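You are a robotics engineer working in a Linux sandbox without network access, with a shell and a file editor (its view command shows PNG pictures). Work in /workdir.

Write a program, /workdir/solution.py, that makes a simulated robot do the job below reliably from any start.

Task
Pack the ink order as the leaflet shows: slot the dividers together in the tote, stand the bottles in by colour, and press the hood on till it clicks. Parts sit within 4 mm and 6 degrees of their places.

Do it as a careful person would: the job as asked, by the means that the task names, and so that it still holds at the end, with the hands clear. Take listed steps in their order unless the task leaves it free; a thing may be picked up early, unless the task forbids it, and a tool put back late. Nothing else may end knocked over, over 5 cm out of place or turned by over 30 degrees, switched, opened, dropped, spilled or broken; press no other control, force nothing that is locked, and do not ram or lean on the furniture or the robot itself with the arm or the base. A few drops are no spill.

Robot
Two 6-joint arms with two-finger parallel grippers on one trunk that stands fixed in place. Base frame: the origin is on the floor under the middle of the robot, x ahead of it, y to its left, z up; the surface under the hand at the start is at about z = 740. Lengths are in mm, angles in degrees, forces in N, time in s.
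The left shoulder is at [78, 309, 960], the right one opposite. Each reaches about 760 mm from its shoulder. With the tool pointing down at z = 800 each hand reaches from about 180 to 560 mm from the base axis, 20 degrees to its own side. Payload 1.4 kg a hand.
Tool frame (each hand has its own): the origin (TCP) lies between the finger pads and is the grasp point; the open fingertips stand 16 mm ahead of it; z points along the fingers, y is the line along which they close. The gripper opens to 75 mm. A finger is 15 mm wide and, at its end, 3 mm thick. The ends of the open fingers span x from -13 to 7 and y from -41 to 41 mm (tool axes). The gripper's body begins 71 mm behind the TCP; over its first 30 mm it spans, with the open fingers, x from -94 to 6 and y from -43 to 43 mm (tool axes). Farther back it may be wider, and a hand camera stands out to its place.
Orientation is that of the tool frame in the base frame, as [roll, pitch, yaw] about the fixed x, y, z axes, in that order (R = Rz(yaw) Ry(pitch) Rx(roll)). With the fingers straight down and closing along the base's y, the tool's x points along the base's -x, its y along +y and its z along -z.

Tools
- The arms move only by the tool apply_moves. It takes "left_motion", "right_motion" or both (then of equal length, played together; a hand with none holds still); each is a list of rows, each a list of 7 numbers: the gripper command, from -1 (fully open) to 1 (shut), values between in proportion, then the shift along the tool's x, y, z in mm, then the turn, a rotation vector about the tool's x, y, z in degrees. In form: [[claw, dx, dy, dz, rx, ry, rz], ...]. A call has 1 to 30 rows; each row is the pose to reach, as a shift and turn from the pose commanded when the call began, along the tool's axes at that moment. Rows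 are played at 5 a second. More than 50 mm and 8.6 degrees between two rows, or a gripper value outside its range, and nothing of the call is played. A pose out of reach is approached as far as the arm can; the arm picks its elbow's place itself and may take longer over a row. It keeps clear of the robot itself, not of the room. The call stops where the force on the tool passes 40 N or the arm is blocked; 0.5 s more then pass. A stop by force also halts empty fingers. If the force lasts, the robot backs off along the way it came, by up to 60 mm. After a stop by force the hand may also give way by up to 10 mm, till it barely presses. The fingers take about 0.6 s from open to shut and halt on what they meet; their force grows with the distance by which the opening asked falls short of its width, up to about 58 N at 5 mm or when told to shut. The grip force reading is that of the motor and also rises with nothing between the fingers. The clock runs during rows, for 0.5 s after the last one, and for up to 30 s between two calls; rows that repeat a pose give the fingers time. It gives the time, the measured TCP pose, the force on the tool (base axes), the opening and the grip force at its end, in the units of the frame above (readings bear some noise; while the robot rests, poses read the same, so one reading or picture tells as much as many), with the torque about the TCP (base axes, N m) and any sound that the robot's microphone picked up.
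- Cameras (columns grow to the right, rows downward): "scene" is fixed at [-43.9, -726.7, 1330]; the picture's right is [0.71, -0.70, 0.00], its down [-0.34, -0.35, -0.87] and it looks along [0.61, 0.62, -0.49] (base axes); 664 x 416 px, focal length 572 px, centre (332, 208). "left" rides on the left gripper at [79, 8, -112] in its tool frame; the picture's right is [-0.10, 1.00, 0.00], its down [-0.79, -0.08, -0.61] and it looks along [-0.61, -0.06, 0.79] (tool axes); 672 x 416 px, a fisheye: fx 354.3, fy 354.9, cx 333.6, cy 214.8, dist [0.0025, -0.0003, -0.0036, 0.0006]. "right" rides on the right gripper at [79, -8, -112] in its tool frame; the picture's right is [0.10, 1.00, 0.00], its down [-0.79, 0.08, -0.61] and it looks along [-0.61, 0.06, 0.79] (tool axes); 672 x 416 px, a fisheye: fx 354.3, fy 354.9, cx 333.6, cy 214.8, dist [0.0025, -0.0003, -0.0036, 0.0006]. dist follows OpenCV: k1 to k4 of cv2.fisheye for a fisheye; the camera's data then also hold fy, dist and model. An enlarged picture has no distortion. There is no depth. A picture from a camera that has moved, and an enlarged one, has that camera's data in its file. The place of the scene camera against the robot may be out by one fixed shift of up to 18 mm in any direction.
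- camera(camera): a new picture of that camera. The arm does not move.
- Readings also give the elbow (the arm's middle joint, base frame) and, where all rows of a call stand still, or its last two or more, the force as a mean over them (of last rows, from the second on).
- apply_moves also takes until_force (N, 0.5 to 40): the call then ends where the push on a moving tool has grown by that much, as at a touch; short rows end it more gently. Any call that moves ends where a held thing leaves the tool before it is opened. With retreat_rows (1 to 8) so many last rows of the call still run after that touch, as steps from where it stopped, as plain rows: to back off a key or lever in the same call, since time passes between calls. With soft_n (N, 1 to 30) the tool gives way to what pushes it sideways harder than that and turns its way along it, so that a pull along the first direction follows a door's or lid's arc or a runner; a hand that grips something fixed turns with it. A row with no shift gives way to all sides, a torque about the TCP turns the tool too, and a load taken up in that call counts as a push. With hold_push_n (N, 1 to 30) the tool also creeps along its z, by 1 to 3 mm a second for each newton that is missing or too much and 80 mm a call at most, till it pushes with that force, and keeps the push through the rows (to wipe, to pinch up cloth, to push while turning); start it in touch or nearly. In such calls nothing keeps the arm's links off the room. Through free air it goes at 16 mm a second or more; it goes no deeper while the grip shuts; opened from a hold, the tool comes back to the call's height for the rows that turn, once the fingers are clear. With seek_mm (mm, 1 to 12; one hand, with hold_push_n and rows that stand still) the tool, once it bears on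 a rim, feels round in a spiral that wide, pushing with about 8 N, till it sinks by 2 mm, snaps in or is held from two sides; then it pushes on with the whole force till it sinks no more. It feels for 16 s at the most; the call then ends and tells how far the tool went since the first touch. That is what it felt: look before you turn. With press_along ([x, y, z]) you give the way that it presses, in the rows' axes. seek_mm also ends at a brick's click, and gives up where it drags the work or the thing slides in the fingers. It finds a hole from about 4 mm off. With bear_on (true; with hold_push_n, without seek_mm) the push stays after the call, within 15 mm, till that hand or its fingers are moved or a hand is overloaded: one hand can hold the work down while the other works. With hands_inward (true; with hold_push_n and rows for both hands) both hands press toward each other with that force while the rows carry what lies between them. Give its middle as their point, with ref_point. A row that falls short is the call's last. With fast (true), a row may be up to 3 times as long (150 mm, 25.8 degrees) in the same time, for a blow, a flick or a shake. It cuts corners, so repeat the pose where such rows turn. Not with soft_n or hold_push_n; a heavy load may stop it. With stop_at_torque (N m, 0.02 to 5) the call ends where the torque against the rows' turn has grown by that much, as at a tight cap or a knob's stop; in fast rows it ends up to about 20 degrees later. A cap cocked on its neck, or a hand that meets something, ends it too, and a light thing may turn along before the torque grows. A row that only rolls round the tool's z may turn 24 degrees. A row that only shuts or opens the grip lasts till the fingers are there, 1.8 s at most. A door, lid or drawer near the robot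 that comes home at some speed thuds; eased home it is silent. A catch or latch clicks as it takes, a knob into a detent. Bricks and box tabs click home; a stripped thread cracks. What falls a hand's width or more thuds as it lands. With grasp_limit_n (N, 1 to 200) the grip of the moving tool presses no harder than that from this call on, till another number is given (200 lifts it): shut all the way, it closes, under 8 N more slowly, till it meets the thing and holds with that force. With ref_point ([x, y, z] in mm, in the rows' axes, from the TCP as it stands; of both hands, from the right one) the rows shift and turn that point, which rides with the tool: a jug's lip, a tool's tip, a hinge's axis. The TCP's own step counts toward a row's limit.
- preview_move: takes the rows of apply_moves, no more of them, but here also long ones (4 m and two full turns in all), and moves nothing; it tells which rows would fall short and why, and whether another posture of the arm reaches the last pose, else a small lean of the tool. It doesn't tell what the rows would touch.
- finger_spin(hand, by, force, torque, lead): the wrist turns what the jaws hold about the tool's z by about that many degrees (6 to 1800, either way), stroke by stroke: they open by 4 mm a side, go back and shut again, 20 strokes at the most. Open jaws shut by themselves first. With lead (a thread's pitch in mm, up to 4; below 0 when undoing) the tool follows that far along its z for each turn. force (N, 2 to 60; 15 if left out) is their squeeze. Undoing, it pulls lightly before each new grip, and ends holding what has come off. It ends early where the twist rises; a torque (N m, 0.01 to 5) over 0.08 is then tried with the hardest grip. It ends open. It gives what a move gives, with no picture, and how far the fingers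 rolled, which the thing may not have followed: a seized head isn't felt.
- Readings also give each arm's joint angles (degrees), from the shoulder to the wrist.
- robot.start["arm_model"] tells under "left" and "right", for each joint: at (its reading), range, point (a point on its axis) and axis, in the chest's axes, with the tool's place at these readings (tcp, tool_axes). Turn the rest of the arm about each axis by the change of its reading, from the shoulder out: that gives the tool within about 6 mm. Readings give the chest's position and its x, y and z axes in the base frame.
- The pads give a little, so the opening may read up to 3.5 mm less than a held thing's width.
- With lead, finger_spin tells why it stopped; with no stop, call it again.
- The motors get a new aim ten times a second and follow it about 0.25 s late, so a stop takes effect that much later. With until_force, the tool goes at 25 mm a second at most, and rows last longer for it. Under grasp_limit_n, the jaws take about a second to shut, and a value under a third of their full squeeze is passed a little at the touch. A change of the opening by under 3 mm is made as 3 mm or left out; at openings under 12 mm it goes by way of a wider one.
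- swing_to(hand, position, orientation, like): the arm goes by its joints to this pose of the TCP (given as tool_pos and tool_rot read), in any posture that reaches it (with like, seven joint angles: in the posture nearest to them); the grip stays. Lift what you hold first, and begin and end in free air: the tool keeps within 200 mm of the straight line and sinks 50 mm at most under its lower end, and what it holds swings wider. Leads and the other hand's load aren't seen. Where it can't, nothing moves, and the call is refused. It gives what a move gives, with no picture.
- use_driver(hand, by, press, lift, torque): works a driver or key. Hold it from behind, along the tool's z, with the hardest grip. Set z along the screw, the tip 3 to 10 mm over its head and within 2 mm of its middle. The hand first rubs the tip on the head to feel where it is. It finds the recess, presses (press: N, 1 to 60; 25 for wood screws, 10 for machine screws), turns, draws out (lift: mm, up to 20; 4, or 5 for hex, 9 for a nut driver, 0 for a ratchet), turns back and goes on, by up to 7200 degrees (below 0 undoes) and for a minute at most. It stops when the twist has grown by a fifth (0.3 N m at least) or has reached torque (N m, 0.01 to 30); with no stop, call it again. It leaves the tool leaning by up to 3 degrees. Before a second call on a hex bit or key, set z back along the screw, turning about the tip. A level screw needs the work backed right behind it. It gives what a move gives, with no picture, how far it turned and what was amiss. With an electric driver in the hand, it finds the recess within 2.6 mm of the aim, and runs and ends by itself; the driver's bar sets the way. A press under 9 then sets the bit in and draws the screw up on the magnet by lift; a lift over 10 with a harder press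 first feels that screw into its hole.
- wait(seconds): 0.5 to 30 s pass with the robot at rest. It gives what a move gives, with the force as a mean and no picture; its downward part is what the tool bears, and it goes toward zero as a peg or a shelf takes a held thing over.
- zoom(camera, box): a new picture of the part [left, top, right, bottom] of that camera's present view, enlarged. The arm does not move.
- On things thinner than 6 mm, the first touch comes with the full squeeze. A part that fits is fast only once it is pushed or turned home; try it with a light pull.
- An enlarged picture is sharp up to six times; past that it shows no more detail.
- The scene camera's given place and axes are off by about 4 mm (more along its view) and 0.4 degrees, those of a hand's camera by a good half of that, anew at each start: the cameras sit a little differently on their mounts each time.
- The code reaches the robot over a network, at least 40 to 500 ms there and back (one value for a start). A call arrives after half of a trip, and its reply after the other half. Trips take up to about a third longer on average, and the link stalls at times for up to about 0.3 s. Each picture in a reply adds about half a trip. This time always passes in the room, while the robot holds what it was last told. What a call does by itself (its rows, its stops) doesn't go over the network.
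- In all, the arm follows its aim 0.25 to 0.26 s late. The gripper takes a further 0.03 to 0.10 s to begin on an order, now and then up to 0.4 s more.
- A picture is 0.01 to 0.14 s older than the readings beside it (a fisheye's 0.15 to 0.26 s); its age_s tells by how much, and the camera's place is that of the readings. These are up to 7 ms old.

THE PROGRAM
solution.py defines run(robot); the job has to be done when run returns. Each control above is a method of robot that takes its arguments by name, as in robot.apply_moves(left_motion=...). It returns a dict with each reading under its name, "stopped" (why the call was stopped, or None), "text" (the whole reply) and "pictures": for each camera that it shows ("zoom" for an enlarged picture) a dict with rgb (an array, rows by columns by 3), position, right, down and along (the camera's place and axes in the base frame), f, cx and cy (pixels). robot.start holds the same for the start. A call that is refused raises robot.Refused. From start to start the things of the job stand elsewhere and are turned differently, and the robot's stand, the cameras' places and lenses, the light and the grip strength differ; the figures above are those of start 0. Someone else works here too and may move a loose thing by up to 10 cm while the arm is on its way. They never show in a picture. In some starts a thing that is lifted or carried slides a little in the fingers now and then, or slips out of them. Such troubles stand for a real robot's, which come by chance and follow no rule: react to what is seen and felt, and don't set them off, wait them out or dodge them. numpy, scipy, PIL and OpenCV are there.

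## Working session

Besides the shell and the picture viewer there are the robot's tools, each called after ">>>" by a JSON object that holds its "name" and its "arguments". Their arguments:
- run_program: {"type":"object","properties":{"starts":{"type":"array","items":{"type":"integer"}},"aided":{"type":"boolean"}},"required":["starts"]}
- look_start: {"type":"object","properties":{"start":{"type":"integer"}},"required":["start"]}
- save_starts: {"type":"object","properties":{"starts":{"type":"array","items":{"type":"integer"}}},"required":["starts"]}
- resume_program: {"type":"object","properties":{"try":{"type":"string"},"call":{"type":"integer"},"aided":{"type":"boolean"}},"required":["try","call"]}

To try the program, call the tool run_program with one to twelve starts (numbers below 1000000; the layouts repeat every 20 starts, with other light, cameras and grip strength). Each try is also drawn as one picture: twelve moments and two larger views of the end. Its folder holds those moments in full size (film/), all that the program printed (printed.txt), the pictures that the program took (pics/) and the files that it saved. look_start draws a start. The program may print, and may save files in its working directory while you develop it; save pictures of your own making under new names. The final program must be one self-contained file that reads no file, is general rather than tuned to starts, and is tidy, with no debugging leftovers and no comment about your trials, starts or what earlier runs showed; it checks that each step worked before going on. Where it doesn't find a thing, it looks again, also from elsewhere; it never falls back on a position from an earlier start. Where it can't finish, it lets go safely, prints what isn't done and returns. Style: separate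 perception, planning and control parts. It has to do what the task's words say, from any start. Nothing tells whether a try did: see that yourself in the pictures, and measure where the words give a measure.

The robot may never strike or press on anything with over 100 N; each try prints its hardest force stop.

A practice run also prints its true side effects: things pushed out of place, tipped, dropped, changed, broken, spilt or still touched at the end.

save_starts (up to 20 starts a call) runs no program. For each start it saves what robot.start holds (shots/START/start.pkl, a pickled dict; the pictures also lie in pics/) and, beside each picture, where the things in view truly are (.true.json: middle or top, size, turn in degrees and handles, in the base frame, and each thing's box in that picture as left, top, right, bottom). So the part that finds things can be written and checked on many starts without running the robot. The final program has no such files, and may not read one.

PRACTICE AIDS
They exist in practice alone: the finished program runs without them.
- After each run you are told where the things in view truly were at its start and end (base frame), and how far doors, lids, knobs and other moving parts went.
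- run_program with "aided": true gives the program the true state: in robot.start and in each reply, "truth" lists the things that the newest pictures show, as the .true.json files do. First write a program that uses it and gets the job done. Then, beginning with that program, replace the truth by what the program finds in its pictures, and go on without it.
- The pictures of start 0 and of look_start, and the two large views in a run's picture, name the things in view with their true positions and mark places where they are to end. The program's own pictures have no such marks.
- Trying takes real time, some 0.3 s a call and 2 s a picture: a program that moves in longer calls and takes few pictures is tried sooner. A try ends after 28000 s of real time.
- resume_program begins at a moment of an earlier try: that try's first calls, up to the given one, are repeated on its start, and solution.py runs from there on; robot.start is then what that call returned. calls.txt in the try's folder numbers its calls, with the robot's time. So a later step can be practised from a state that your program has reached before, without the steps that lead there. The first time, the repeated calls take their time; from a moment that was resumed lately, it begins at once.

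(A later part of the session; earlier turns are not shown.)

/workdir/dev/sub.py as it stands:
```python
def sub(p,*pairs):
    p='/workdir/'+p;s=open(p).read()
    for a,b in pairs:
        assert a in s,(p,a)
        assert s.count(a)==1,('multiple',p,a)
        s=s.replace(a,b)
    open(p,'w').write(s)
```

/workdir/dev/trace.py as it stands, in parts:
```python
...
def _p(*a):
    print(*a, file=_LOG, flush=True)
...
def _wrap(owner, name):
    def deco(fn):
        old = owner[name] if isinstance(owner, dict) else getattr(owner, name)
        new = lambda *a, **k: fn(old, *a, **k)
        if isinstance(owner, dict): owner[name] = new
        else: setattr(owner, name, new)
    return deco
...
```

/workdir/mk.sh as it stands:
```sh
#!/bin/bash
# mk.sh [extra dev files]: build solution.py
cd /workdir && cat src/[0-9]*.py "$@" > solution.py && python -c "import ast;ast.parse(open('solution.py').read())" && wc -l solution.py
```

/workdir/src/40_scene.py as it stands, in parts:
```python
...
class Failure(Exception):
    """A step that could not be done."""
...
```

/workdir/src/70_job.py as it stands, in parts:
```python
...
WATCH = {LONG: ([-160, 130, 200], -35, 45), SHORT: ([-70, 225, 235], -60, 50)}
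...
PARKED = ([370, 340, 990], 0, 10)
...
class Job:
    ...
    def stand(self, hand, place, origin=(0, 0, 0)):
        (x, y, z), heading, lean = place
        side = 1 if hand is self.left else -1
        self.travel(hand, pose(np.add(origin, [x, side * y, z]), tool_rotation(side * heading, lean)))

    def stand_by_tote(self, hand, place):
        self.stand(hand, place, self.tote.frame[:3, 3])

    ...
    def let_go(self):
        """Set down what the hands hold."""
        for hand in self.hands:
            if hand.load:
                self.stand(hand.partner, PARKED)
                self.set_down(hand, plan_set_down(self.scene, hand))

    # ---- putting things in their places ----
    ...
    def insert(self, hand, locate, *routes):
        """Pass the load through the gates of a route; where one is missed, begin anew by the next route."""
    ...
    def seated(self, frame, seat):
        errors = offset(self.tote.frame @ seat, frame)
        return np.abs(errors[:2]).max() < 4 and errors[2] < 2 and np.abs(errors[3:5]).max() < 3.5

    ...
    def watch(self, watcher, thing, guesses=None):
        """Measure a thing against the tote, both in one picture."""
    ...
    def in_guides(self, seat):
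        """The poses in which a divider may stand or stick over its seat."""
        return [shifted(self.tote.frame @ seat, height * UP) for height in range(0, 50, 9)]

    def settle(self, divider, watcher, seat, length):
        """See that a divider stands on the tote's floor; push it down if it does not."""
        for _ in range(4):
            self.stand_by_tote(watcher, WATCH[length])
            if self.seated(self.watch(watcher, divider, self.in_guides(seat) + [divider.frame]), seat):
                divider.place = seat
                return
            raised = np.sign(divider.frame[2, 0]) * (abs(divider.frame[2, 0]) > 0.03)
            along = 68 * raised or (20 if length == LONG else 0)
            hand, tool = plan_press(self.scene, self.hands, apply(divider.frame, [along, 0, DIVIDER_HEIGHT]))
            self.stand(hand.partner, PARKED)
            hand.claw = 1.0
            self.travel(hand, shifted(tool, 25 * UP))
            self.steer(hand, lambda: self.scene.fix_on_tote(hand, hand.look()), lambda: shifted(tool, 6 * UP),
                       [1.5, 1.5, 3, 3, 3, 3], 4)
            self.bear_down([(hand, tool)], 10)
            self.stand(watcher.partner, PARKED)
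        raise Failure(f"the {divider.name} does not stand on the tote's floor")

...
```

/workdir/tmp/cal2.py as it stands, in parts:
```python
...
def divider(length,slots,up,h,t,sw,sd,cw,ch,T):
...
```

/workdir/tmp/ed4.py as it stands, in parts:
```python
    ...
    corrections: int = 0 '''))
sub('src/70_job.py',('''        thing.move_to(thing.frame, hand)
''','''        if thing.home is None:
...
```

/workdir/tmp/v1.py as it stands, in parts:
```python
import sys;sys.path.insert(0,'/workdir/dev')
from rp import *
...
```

View /workdir/tmp/m.png

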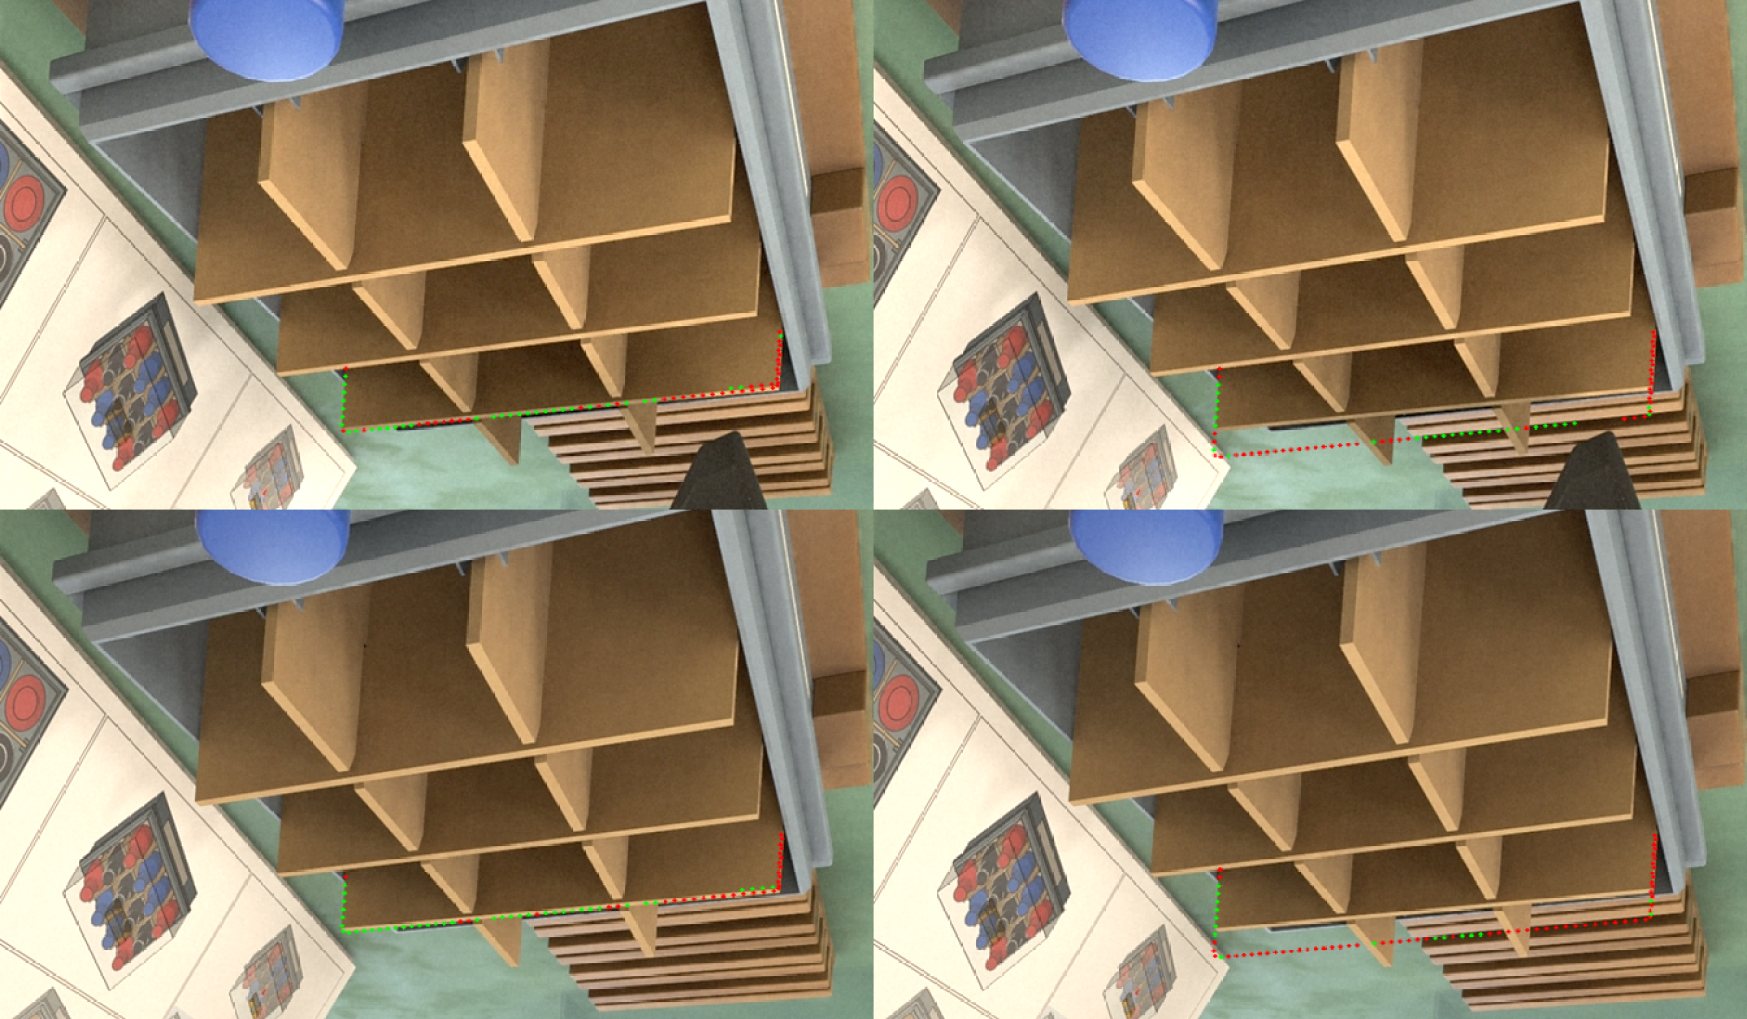

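```bash
cd /workdir && python - <<'E'
import sys;sys.path.insert(0,'/workdir/dev')
from sub import sub
sub('src/70_job.py',('''        """See that a divider stands on the tote's floor; push it down if it does not."""
        for _ in range(4):
            self.stand_by_tote(watcher, WATCH[length])
            if self.seated(self.watch(watcher, divider, self.in_guides(seat) + [divider.frame]), seat):
                divider.place = seat
                return
''','''        """See that a divider stands on the tote's floor; push it down if neither hand sees it there."""
        for _ in range(4):
            for hand in (watcher, watcher.partner):
                self.stand_by_tote(hand, WATCH[length])
                if self.seated(self.watch(hand, divider, self.in_guides(seat) + [divider.frame]), seat):
                    divider.place = seat
                    return
                self.stand(hand, PARKED)
'''),('''            self.stand(watcher.partner, PARKED)
        raise Failure(f"the {divider.name} does not''','''            self.stand(watcher.partner, PARKED)
        raise Failure(f"the {divider.name} does not'''))
E
grep -c "seated False" runs/048_*/log.txt runs/040_*/log.txt | tr '\n' ' '; echo; for f in runs/048_*/log.txt runs/040_*/log.txt runs/036_*/log.txt; do n=$(grep -c "== bear_down 10" $f); [ $n -gt 0 ] && echo $f $n; done; sed -n '/def fetch_divider/,/def pack_divider/p' src/70_job.py
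```

```text
runs/048_start1/log.txt:0 runs/048_start10/log.txt:0 runs/048_start14/log.txt:0 runs/048_start15/log.txt:0 runs/048_start16/log.txt:0 runs/048_start17/log.txt:0 runs/048_start2/log.txt:1 runs/048_start278/log.txt:0 runs/048_start3/log.txt:0 runs/048_start7/log.txt:0 runs/048_start8/log.txt:0 runs/048_start9/log.txt:6 runs/040_start113/log.txt:0 runs/040_start131/log.txt:0 runs/040_start135/log.txt:0 runs/040_start150/log.txt:0 runs/040_start216/log.txt:0 runs/040_start218/log.txt:0 runs/040_start242/log.txt:0 runs/040_start59/log.txt:0 runs/040_start81/log.txt:0 runs/040_start83/log.txt:0 runs/040_start84/log.txt:0 runs/040_start87/log.txt:0 
runs/048_start2/log.txt 1
runs/048_start9/log.txt 6
runs/036_start209/log.txt 1
    def fetch_divider(self, seat, length):
        scene = self.scene
        if self.setbacks:
            self.stand(self.right, PARKED)
            self.look_for("rack", self.left, scene.find_rack, RACK_VIEWS, self.tote.frame[:3, 3])
        waiting = [d for d in scene.dividers if d.holder is scene.rack and d.body is DIVIDERS[length]]
        plan = plan_divider(scene, waiting, seat, length)
        if plan.hand is None:
            raise Failure("no way was found to put a divider in")
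        if plan.hand is self.right:
            self.stand(self.left, ASIDE)
        else:
            self.stand_by_tote(self.right, WATCH[length])
        self.take_divider(plan)

    def pack_divider(self, seat, length):
```

```bash
cd /workdir && python - <<'E'
import sys;sys.path.insert(0,'/workdir/dev')
from sub import sub
sub('src/70_job.py',('''            self.stand(hand.partner, PARKED)
            hand.claw = 1.0
''','''            hand.claw = 1.0
'''))
E
cat > dev/cutdiv.py <<'E'

# ---- dev: end after the dividers; the first look of each settling is disbelieved for some ----
@_wrap(Job, "steps")
def _(old, self):
    return old(self)[:6]
_D = dict(doubt=0, n=0)
@_wrap(Job, "settle")
def _(old, self, divider, *a):
    _D["n"] += 1; _D["doubt"] = [0, 1, 2, 1, 0, 1][_D["n"]] if self.left.robot.start["left_tool_pos"][0] * 10 % 2 < 1 else [0, 2, 1, 0, 1, 2][_D["n"]]
    _p("== settle", _D["doubt"]); return old(self, divider, *a)
@_wrap(Job, "seated")
def _(old, self, *a):
    r = old(self, *a); _D["doubt"] -= 1
    return r and _D["doubt"] < 0
E
./mk.sh dev/trace.py dev/cutdiv.py; sed -n '/def settle/,/def trace_divider/p' src/70_job.py
```

```text
2577 solution.py
    def settle(self, divider, watcher, seat, length):
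        """See that a divider stands on the tote's floor; push it down if neither hand sees it there."""
        for _ in range(4):
            for hand in (watcher, watcher.partner):
                self.stand_by_tote(hand, WATCH[length])
                if self.seated(self.watch(hand, divider, self.in_guides(seat) + [divider.frame]), seat):
                    divider.place = seat
                    return
                self.stand(hand, PARKED)
            raised = np.sign(divider.frame[2, 0]) * (abs(divider.frame[2, 0]) > 0.03)
            along = 68 * raised or (20 if length == LONG else 0)
            hand, tool = plan_press(self.scene, self.hands, apply(divider.frame, [along, 0, DIVIDER_HEIGHT]))
            hand.claw = 1.0
            self.travel(hand, shifted(tool, 25 * UP))
            self.steer(hand, lambda: self.scene.fix_on_tote(hand, hand.look()), lambda: shifted(tool, 6 * UP),
                       [1.5, 1.5, 3, 3, 3, 3], 4)
            self.bear_down([(hand, tool)], 10)
            self.stand(watcher.partner, PARKED)
        raise Failure(f"the {divider.name} does not stand on the tote's floor")

    def trace_divider(self, divider, seat, length):
```

>>> {"name": "run_program", "arguments": {"starts": [9,209,2,13,19,14], "aided": true}}

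```text
start 9: the program ran to its end; ended at 394 s after 180 calls; force stops 0; side effects: none; picture: runs/049_start9/film.png
truly, at the start (base frame, mm): short divider middle [529.0, 154.0, 782.0], turned 1.0 degrees; short divider middle [528.0, 192.0, 782.0], turned 1.0 degrees; short divider middle [528.0, 230.0, 782.0], turned 1.0 degrees; long divider middle [528.0, 268.0, 782.0], turned 1.0 degrees; long divider middle [527.0, 306.0, 782.0], turned 1.0 degrees; red ink bottle middle [504.0, -264.0, 791.0], turned -88.0 degrees; blue ink bottle middle [352.0, -117.0, 791.0], turned -68.0 degrees; blue ink bottle middle [384.0, -433.0, 791.0], turned -39.0 degrees; red ink bottle middle [596.0, -185.0, 791.0], turned -18.0 degrees; black ink bottle middle [366.0, -276.0, 791.0], turned 12.0 degrees; black ink bottle middle [514.0, -342.0, 791.0], turned 24.0 degrees; black ink bottle middle [420.0, -349.0, 791.0], turned 42.0 degrees; black ink bottle middle [646.0, -262.0, 791.0], turned 91.0 degrees; red ink bottle middle [467.0, -457.0, 791.0], turned 75.0 degrees; blue ink bottle middle [581.0, -434.0, 791.0], turned 103.0 degrees; blue ink bottle middle [519.0, -178.0, 791.0], turned 137.0 degrees
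truly, at the end (base frame, mm): short divider middle [535.0, 41.0, 784.0], turned -1.0 degrees; short divider middle [534.0, -9.0, 784.0], turned 0.0 degrees; short divider middle [534.0, -59.0, 784.0], turned 0.0 degrees; long divider middle [510.0, -9.0, 784.0], turned -90.0 degrees; long divider middle [560.0, -10.0, 784.0], turned -90.0 degrees; red ink bottle middle [504.0, -264.0, 791.0], turned -88.0 degrees; blue ink bottle middle [352.0, -117.0, 791.0], turned -68.0 degrees; blue ink bottle middle [384.0, -433.0, 791.0], turned -39.0 degrees; red ink bottle middle [596.0, -185.0, 791.0], turned -18.0 degrees; black ink bottle middle [366.0, -276.0, 791.0], turned 12.0 degrees; black ink bottle middle [514.0, -342.0, 791.0], turned 24.0 degrees; black ink bottle middle [420.0, -349.0, 791.0], turned 42.0 degrees; black ink bottle middle [646.0, -262.0, 791.0], turned 91.0 degrees; red ink bottle middle [467.0, -457.0, 791.0], turned 75.0 degrees; blue ink bottle middle [581.0, -434.0, 791.0], turned 103.0 degrees; blue ink bottle middle [519.0, -178.0, 791.0], turned 137.0 degrees
The order is packed.
calls 181 t 393.9 cpu 98

start 209: the program ran to its end; ended at 428 s after 184 calls; force stops 0; side effects: none; picture: runs/049_start209/film.png
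truly, at the start (base frame, mm): short divider middle [529.0, 154.0, 782.0], turned 1.0 degrees; short divider middle [528.0, 192.0, 782.0], turned 1.0 degrees; short divider middle [528.0, 230.0, 782.0], turned 1.0 degrees; long divider middle [528.0, 268.0, 782.0], turned 1.0 degrees; long divider middle [527.0, 306.0, 782.0], turned 1.0 degrees; red ink bottle middle [504.0, -264.0, 791.0], turned -88.0 degrees; blue ink bottle middle [352.0, -117.0, 791.0], turned -68.0 degrees; blue ink bottle middle [384.0, -433.0, 791.0], turned -39.0 degrees; red ink bottle middle [596.0, -185.0, 791.0], turned -18.0 degrees; black ink bottle middle [366.0, -276.0, 791.0], turned 12.0 degrees; black ink bottle middle [514.0, -342.0, 791.0], turned 24.0 degrees; black ink bottle middle [420.0, -349.0, 791.0], turned 42.0 degrees; black ink bottle middle [646.0, -262.0, 791.0], turned 91.0 degrees; red ink bottle middle [467.0, -457.0, 791.0], turned 75.0 degrees; blue ink bottle middle [581.0, -434.0, 791.0], turned 103.0 degrees; blue ink bottle middle [519.0, -178.0, 791.0], turned 137.0 degrees
truly, at the end (base frame, mm): short divider middle [536.0, 40.0, 784.0], turned 0.0 degrees; short divider middle [535.0, -10.0, 784.0], turned 0.0 degrees; short divider middle [535.0, -60.0, 784.0], turned 0.0 degrees; long divider middle [511.0, -10.0, 784.0], turned -90.0 degrees; long divider middle [561.0, -10.0, 784.0], turned -90.0 degrees; red ink bottle middle [504.0, -264.0, 791.0], turned -88.0 degrees; blue ink bottle middle [352.0, -117.0, 791.0], turned -68.0 degrees; blue ink bottle middle [384.0, -433.0, 791.0], turned -39.0 degrees; red ink bottle middle [596.0, -185.0, 791.0], turned -18.0 degrees; black ink bottle middle [366.0, -276.0, 791.0], turned 12.0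 degrees; black ink bottle middle [514.0, -342.0, 791.0], turned 24.0 degrees; black ink bottle middle [420.0, -349.0, 791.0], turned 42.0 degrees; black ink bottle middle [646.0, -262.0, 791.0], turned 91.0 degrees; red ink bottle middle [467.0, -457.0, 791.0], turned 75.0 degrees; blue ink bottle middle [581.0, -434.0, 791.0], turned 103.0 degrees; blue ink bottle middle [519.0, -178.0, 791.0], turned 137.0 degrees
The order is packed.
calls 185 t 427.8 cpu 97

start 2: the program ran to its end; ended at 476 s after 188 calls; force stops 0; side effects: none; picture: runs/049_start2/film.png
truly, at the start (base frame, mm): short divider middle [525.0, 161.0, 782.0], turned -2.0 degrees; short divider middle [526.0, 199.0, 782.0], turned -2.0 degrees; short divider middle [527.0, 237.0, 782.0], turned -2.0 degrees; long divider middle [528.0, 275.0, 782.0], turned -2.0 degrees; long divider middle [529.0, 313.0, 782.0], turned -2.0 degrees; red ink bottle middle [515.0, -264.0, 791.0], turned -90.0 degrees; blue ink bottle middle [335.0, -121.0, 791.0], turned -94.0 degrees; blue ink bottle middle [341.0, -345.0, 791.0], turned -48.0 degrees; red ink bottle middle [594.0, -191.0, 791.0], turned -17.0 degrees; black ink bottle middle [344.0, -187.0, 791.0], turned -13.0 degrees; black ink bottle middle [385.0, -263.0, 791.0], turned 24.0 degrees; black ink bottle middle [420.0, -379.0, 791.0], turned 40.0 degrees; black ink bottle middle [598.0, -260.0, 791.0], turned 83.0 degrees; red ink bottle middle [495.0, -414.0, 791.0], turned 110.0 degrees; blue ink bottle middle [691.0, -286.0, 791.0], turned 92.0 degrees; blue ink bottle middle [508.0, -200.0, 791.0], turned 111.0 degrees
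truly, at the end (base frame, mm): short divider middle [535.0, 40.0, 784.0], turned 0.0 degrees; short divider middle [534.0, -10.0, 784.0], turned 0.0 degrees; short divider middle [535.0, -60.0, 784.0], turned 0.0 degrees; long divider middle [559.0, -10.0, 784.0], turned -90.0 degrees; long divider middle [509.0, -10.0, 784.0], turned -90.0 degrees; red ink bottle middle [515.0, -264.0, 791.0], turned -90.0 degrees; blue ink bottle middle [335.0, -121.0, 791.0], turned -94.0 degrees; blue ink bottle middle [341.0, -345.0, 791.0], turned -48.0 degrees; red ink bottle middle [594.0, -191.0, 791.0], turned -17.0 degrees; black ink bottle middle [344.0, -187.0, 791.0], turned -13.0 degrees; black ink bottle middle [385.0, -263.0, 791.0], turned 24.0 degrees; black ink bottle middle [420.0, -379.0, 791.0], turned 40.0 degrees; black ink bottle middle [598.0, -260.0, 791.0], turned 83.0 degrees; red ink bottle middle [495.0, -414.0, 791.0], turned 110.0 degrees; blue ink bottle middle [691.0, -286.0, 791.0], turned 92.0 degrees; blue ink bottle middle [508.0, -200.0, 791.0], turned 111.0 degrees
The order is packed.
calls 189 t 476.3 cpu 95

start 13: the program ran to its end; ended at 359 s after 169 calls; force stops 0; side effects: none; picture: runs/049_start13/film.png
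truly, at the start (base frame, mm): short divider middle [546.0, 70.0, 782.0], turned -2.0 degrees; short divider middle [547.0, 108.0, 782.0], turned -2.0 degrees; short divider middle [549.0, 146.0, 782.0], turned -2.0 degrees; long divider middle [550.0, 184.0, 782.0], turned -2.0 degrees; long divider middle [551.0, 222.0, 782.0], turned -2.0 degrees; red ink bottle middle [509.0, -367.0, 791.0], turned -101.0 degrees; blue ink bottle middle [324.0, -192.0, 791.0], turned -30.0 degrees; blue ink bottle middle [444.0, -515.0, 791.0], turned -32.0 degrees; red ink bottle middle [600.0, -281.0, 791.0], turned -7.0 degrees; black ink bottle middle [408.0, -339.0, 791.0], turned -13.0 degrees; black ink bottle middle [515.0, -438.0, 791.0], turned 25.0 degrees; black ink bottle middle [384.0, -425.0, 791.0], turned 32.0 degrees; black ink bottle middle [620.0, -353.0, 791.0], turned 78.0 degrees; red ink bottle middle [515.0, -532.0, 791.0], turned 99.0 degrees; blue ink bottle middle [664.0, -544.0, 791.0], turned 110.0 degrees; blue ink bottle middle [487.0, -296.0, 791.0], turned 160.0 degrees
truly, at the end (base frame, mm): short divider middle [534.0, -159.0, 784.0], turned 0.0 degrees; short divider middle [534.0, -58.0, 784.0], turned 0.0 degrees; short divider middle [534.0, -109.0, 784.0], turned 0.0 degrees; long divider middle [510.0, -108.0, 784.0], turned -90.0 degrees; long divider middle [560.0, -108.0, 784.0], turned -90.0 degrees; red ink bottle middle [509.0, -367.0, 791.0], turned -101.0 degrees; blue ink bottle middle [324.0, -192.0, 791.0], turned -30.0 degrees; blue ink bottle middle [444.0, -515.0, 791.0], turned -32.0 degrees; red ink bottle middle [600.0, -281.0, 791.0], turned -7.0 degrees; black ink bottle middle [408.0, -339.0, 791.0], turned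 -13.0 degrees; black ink bottle middle [515.0, -438.0, 791.0], turned 25.0 degrees; black ink bottle middle [384.0, -425.0, 791.0], turned 32.0 degrees; black ink bottle middle [620.0, -353.0, 791.0], turned 78.0 degrees; red ink bottle middle [515.0, -532.0, 791.0], turned 99.0 degrees; blue ink bottle middle [664.0, -544.0, 791.0], turned 110.0 degrees; blue ink bottle middle [487.0, -296.0, 791.0], turned 160.0 degrees
The order is packed.
calls 170 t 358.6 cpu 91

start 19: the program ran to its end; ended at 477 s after 194 calls; force stops 0; side effects: none; picture: runs/049_start19/film.png
truly, at the start (base frame, mm): short divider middle [531.0, 111.0, 782.0], turned 6.0 degrees; short divider middle [527.0, 149.0, 782.0], turned 6.0 degrees; short divider middle [523.0, 187.0, 782.0], turned 6.0 degrees; long divider middle [519.0, 225.0, 782.0], turned 6.0 degrees; long divider middle [516.0, 263.0, 782.0], turned 6.0 degrees; red ink bottle middle [554.0, -312.0, 791.0], turned -101.0 degrees; blue ink bottle middle [366.0, -166.0, 791.0], turned -57.0 degrees; blue ink bottle middle [466.0, -479.0, 791.0], turned -55.0 degrees; red ink bottle middle [641.0, -236.0, 791.0], turned -30.0 degrees; black ink bottle middle [389.0, -252.0, 791.0], turned -20.0 degrees; black ink bottle middle [457.0, -299.0, 791.0], turned -11.0 degrees; black ink bottle middle [463.0, -402.0, 791.0], turned 49.0 degrees; black ink bottle middle [714.0, -319.0, 791.0], turned 56.0 degrees; red ink bottle middle [567.0, -481.0, 791.0], turned 91.0 degrees; blue ink bottle middle [715.0, -481.0, 791.0], turned 105.0 degrees; blue ink bottle middle [526.0, -244.0, 791.0], turned 167.0 degrees
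truly, at the end (base frame, mm): short divider middle [585.0, -110.0, 784.0], turned 0.0 degrees; short divider middle [586.0, -10.0, 784.0], turned 1.0 degrees; short divider middle [585.0, -60.0, 784.0], turned 0.0 degrees; long divider middle [560.0, -60.0, 784.0], turned -90.0 degrees; long divider middle [610.0, -60.0, 784.0], turned -90.0 degrees; red ink bottle middle [554.0, -312.0, 791.0], turned -101.0 degrees; blue ink bottle middle [366.0, -166.0, 791.0], turned -57.0 degrees; blue ink bottle middle [466.0, -479.0, 791.0], turned -55.0 degrees; red ink bottle middle [641.0, -236.0, 791.0], turned -30.0 degrees; black ink bottle middle [389.0, -252.0, 791.0], turned -20.0 degrees; black ink bottle middle [457.0, -299.0, 791.0], turned -11.0 degrees; black ink bottle middle [463.0, -402.0, 791.0], turned 49.0 degrees; black ink bottle middle [714.0, -319.0, 791.0], turned 56.0 degrees; red ink bottle middle [567.0, -481.0, 791.0], turned 91.0 degrees; blue ink bottle middle [715.0, -481.0, 791.0], turned 105.0 degrees; blue ink bottle middle [526.0, -244.0, 791.0], turned 167.0 degrees
The order is packed.
calls 195 t 476.9 cpu 112

start 14: the program ran to its end; ended at 394 s after 178 calls; force stops 0; side effects: none; picture: runs/049_start14/film.png
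truly, at the start (base frame, mm): short divider middle [469.0, 214.0, 782.0], turned 4.0 degrees; short divider middle [466.0, 252.0, 782.0], turned 4.0 degrees; short divider middle [463.0, 290.0, 782.0], turned 4.0 degrees; long divider middle [461.0, 328.0, 782.0], turned 4.0 degrees; long divider middle [458.0, 366.0, 782.0], turned 4.0 degrees; red ink bottle middle [500.0, -212.0, 791.0], turned -92.0 degrees; blue ink bottle middle [382.0, -143.0, 791.0], turned -44.0 degrees; blue ink bottle middle [346.0, -314.0, 791.0], turned -11.0 degrees; red ink bottle middle [589.0, -140.0, 791.0], turned -24.0 degrees; black ink bottle middle [370.0, -219.0, 791.0], turned 7.0 degrees; black ink bottle middle [519.0, -282.0, 791.0], turned 23.0 degrees; black ink bottle middle [424.0, -305.0, 791.0], turned 45.0 degrees; black ink bottle middle [590.0, -214.0, 791.0], turned 71.0 degrees; red ink bottle middle [522.0, -381.0, 791.0], turned 95.0 degrees; blue ink bottle middle [706.0, -340.0, 791.0], turned 130.0 degrees; blue ink bottle middle [477.0, -136.0, 791.0], turned 148.0 degrees
truly, at the end (base frame, mm): short divider middle [535.0, 91.0, 784.0], turned 0.0 degrees; short divider middle [535.0, 42.0, 784.0], turned 0.0 degrees; short divider middle [534.0, -9.0, 784.0], turned 0.0 degrees; long divider middle [560.0, 41.0, 784.0], turned -90.0 degrees; long divider middle [509.0, 41.0, 784.0], turned -90.0 degrees; red ink bottle middle [500.0, -212.0, 791.0], turned -92.0 degrees; blue ink bottle middle [382.0, -143.0, 791.0], turned -44.0 degrees; blue ink bottle middle [346.0, -314.0, 791.0], turned -11.0 degrees; red ink bottle middle [589.0, -140.0, 791.0], turned -24.0 degrees; black ink bottle middle [370.0, -219.0, 791.0], turned 7.0 degrees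; black ink bottle middle [519.0, -282.0, 791.0], turned 23.0 degrees; black ink bottle middle [424.0, -305.0, 791.0], turned 45.0 degrees; black ink bottle middle [590.0, -214.0, 791.0], turned 71.0 degrees; red ink bottle middle [522.0, -381.0, 791.0], turned 95.0 degrees; blue ink bottle middle [706.0, -340.0, 791.0], turned 130.0 degrees; blue ink bottle middle [477.0, -136.0, 791.0], turned 148.0 degrees
The order is packed.
calls 179 t 393.9 cpu 92
```

```bash
cd /workdir && cat mk.sh && ./mk.sh && wc -l solution.py && awk 'length>120' solution.py | wc -l && grep -n "LEAF\|cutdiv\|trace\b" solution.py | head; grep -n "print(" solution.py
```

```text
#!/bin/bash
# mk.sh [extra dev files]: build solution.py
cd /workdir && cat src/[0-9]*.py "$@" > solution.py && python -c "import ast;ast.parse(open('solution.py').read())" && wc -l solution.py
2403 solution.py
2403 solution.py
0
251:        return trace([(body, shifted(frame, -eye)) for body, frame in self.parts], rays)[:3]
254:def trace(placed, rays):
425:LEAFLET = Body([Solid([(x, y, z) for x, z in ((0, 0), (106, 262), (190, 0)) for y in (-210, 210)], LABEL)])
426:LEAFLET_HULL = Body([Solid([(x, y, z) for x, z in ((-8, 0), (98, 270), (260, 0), (260, 270))
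590:        keep[keep] = trace(placed, unit(seen[keep]))[0] > np.linalg.norm(seen[keep], axis=1) - 1.5
595:            part.reshape(4, len(points), *part.shape[1:]) for part in trace(placed, np.vstack(rays)))
735:    depth, material, _, owner = trace([(body, frame), *others], rays)
935:        self.leaflet = Thing("leaflet", LEAFLET, LEAFLET_HULL, pose([125, 0, 0]), self.tote)
1076:            return -paper @ (trace([(LEAFLET, frame)], unit(spots[shown] - eye))[3] == 0)
1141:        free = trace(self.hiding(hand, *apart), unit(seen))[0] > np.linalg.norm(seen, axis=1)
2384:                print(f"Setback with {name}: {failure}.")
2403:    print("Not done: " + ", ".join(name for name, _ in steps) + "." if steps else "The order is packed.")
```

```bash
cd /workdir && ls -d runs/049_* && grep -h "seated\|== settle" runs/049_*/log.txt | head -40
```

```text
runs/049_start13
runs/049_start14
runs/049_start19
runs/049_start2
runs/049_start209
runs/049_start9
== settle 1
  seated True [-0.2 0.4 0.0 -0.3 -0.1 -0.0]
  seated True [0.1 0.5 0.1 -0.4 -0.0 -0.1]
  seated True [0.6 0.0 0.4 0.5 -0.0 0.0]
== settle 2
  seated True [0.3 0.1 -0.0 0.3 0.1 0.2]
  seated True [1.3 0.2 -0.0 0.4 -0.1 -0.2]
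  seated True [0.6 0.2 0.1 0.4 0.1 0.1]
  seated True [-0.7 -1.1 -2.6 0.3 0.1 -0.1]
== settle 1
  seated True [0.2 -1.4 -0.1 0.4 -0.2 0.3]
  seated True [0.4 -0.8 -0.0 0.2 -0.3 -0.5]
  seated True [1.8 1.7 -0.6 -0.3 -0.3 0.1]
== settle 0
  seated True [1.2 0.6 -0.2 -0.2 -0.2 0.5]
  seated True [-0.1 0.1 1.3 0.1 -0.6 -0.1]
== settle 1
  seated True [-0.2 0.2 0.2 0.1 0.1 -0.2]
  seated True [1.0 0.5 -0.3 0.7 -0.3 -0.0]
  seated True [0.7 -0.8 0.7 -0.2 -0.2 -0.0]
== settle 2
  seated True [0.7 -0.8 0.4 -0.1 -0.0 -0.1]
  seated True [1.7 0.5 -0.4 -0.3 -0.1 -0.4]
  seated True [0.9 -0.7 0.3 -0.1 -0.0 -0.0]
  seated True [0.2 0.7 0.3 0.2 0.0 0.1]
== settle 1
  seated True [0.3 0.8 0.4 0.2 0.1 0.1]
  seated True [0.7 1.1 0.1 0.2 -0.1 -0.2]
  seated True [0.3 1.3 0.9 0.4 -0.3 0.1]
== settle 0
  seated True [0.1 0.8 0.7 0.2 -0.1 0.3]
  seated True [0.7 0.9 0.2 0.2 -0.1 0.0]
== settle 1
  seated True [-0.8 -1.0 1.6 0.8 0.5 1.1]
  seated True [0.8 1.1 0.2 -0.1 -0.0 0.1]
  seated True [0.4 0.3 -0.0 -0.4 0.2 -0.3]
== settle 2
  seated True [0.5 -0.1 -0.0 -0.3 0.0 -0.4]
  seated True [1.1 -0.0 0.1 -0.3 -0.1 -0.2]
  seated True [0.3 -0.2 0.3 0.2 0.1 -0.0]
```

```bash
cd /workdir && cp solution.py clean_050.py && rm -rf src_050 && cp -r src src_050 && md5sum solution.py
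```

```text
ca0dece024d417f24fb53b0f47a68e0e  solution.py
```

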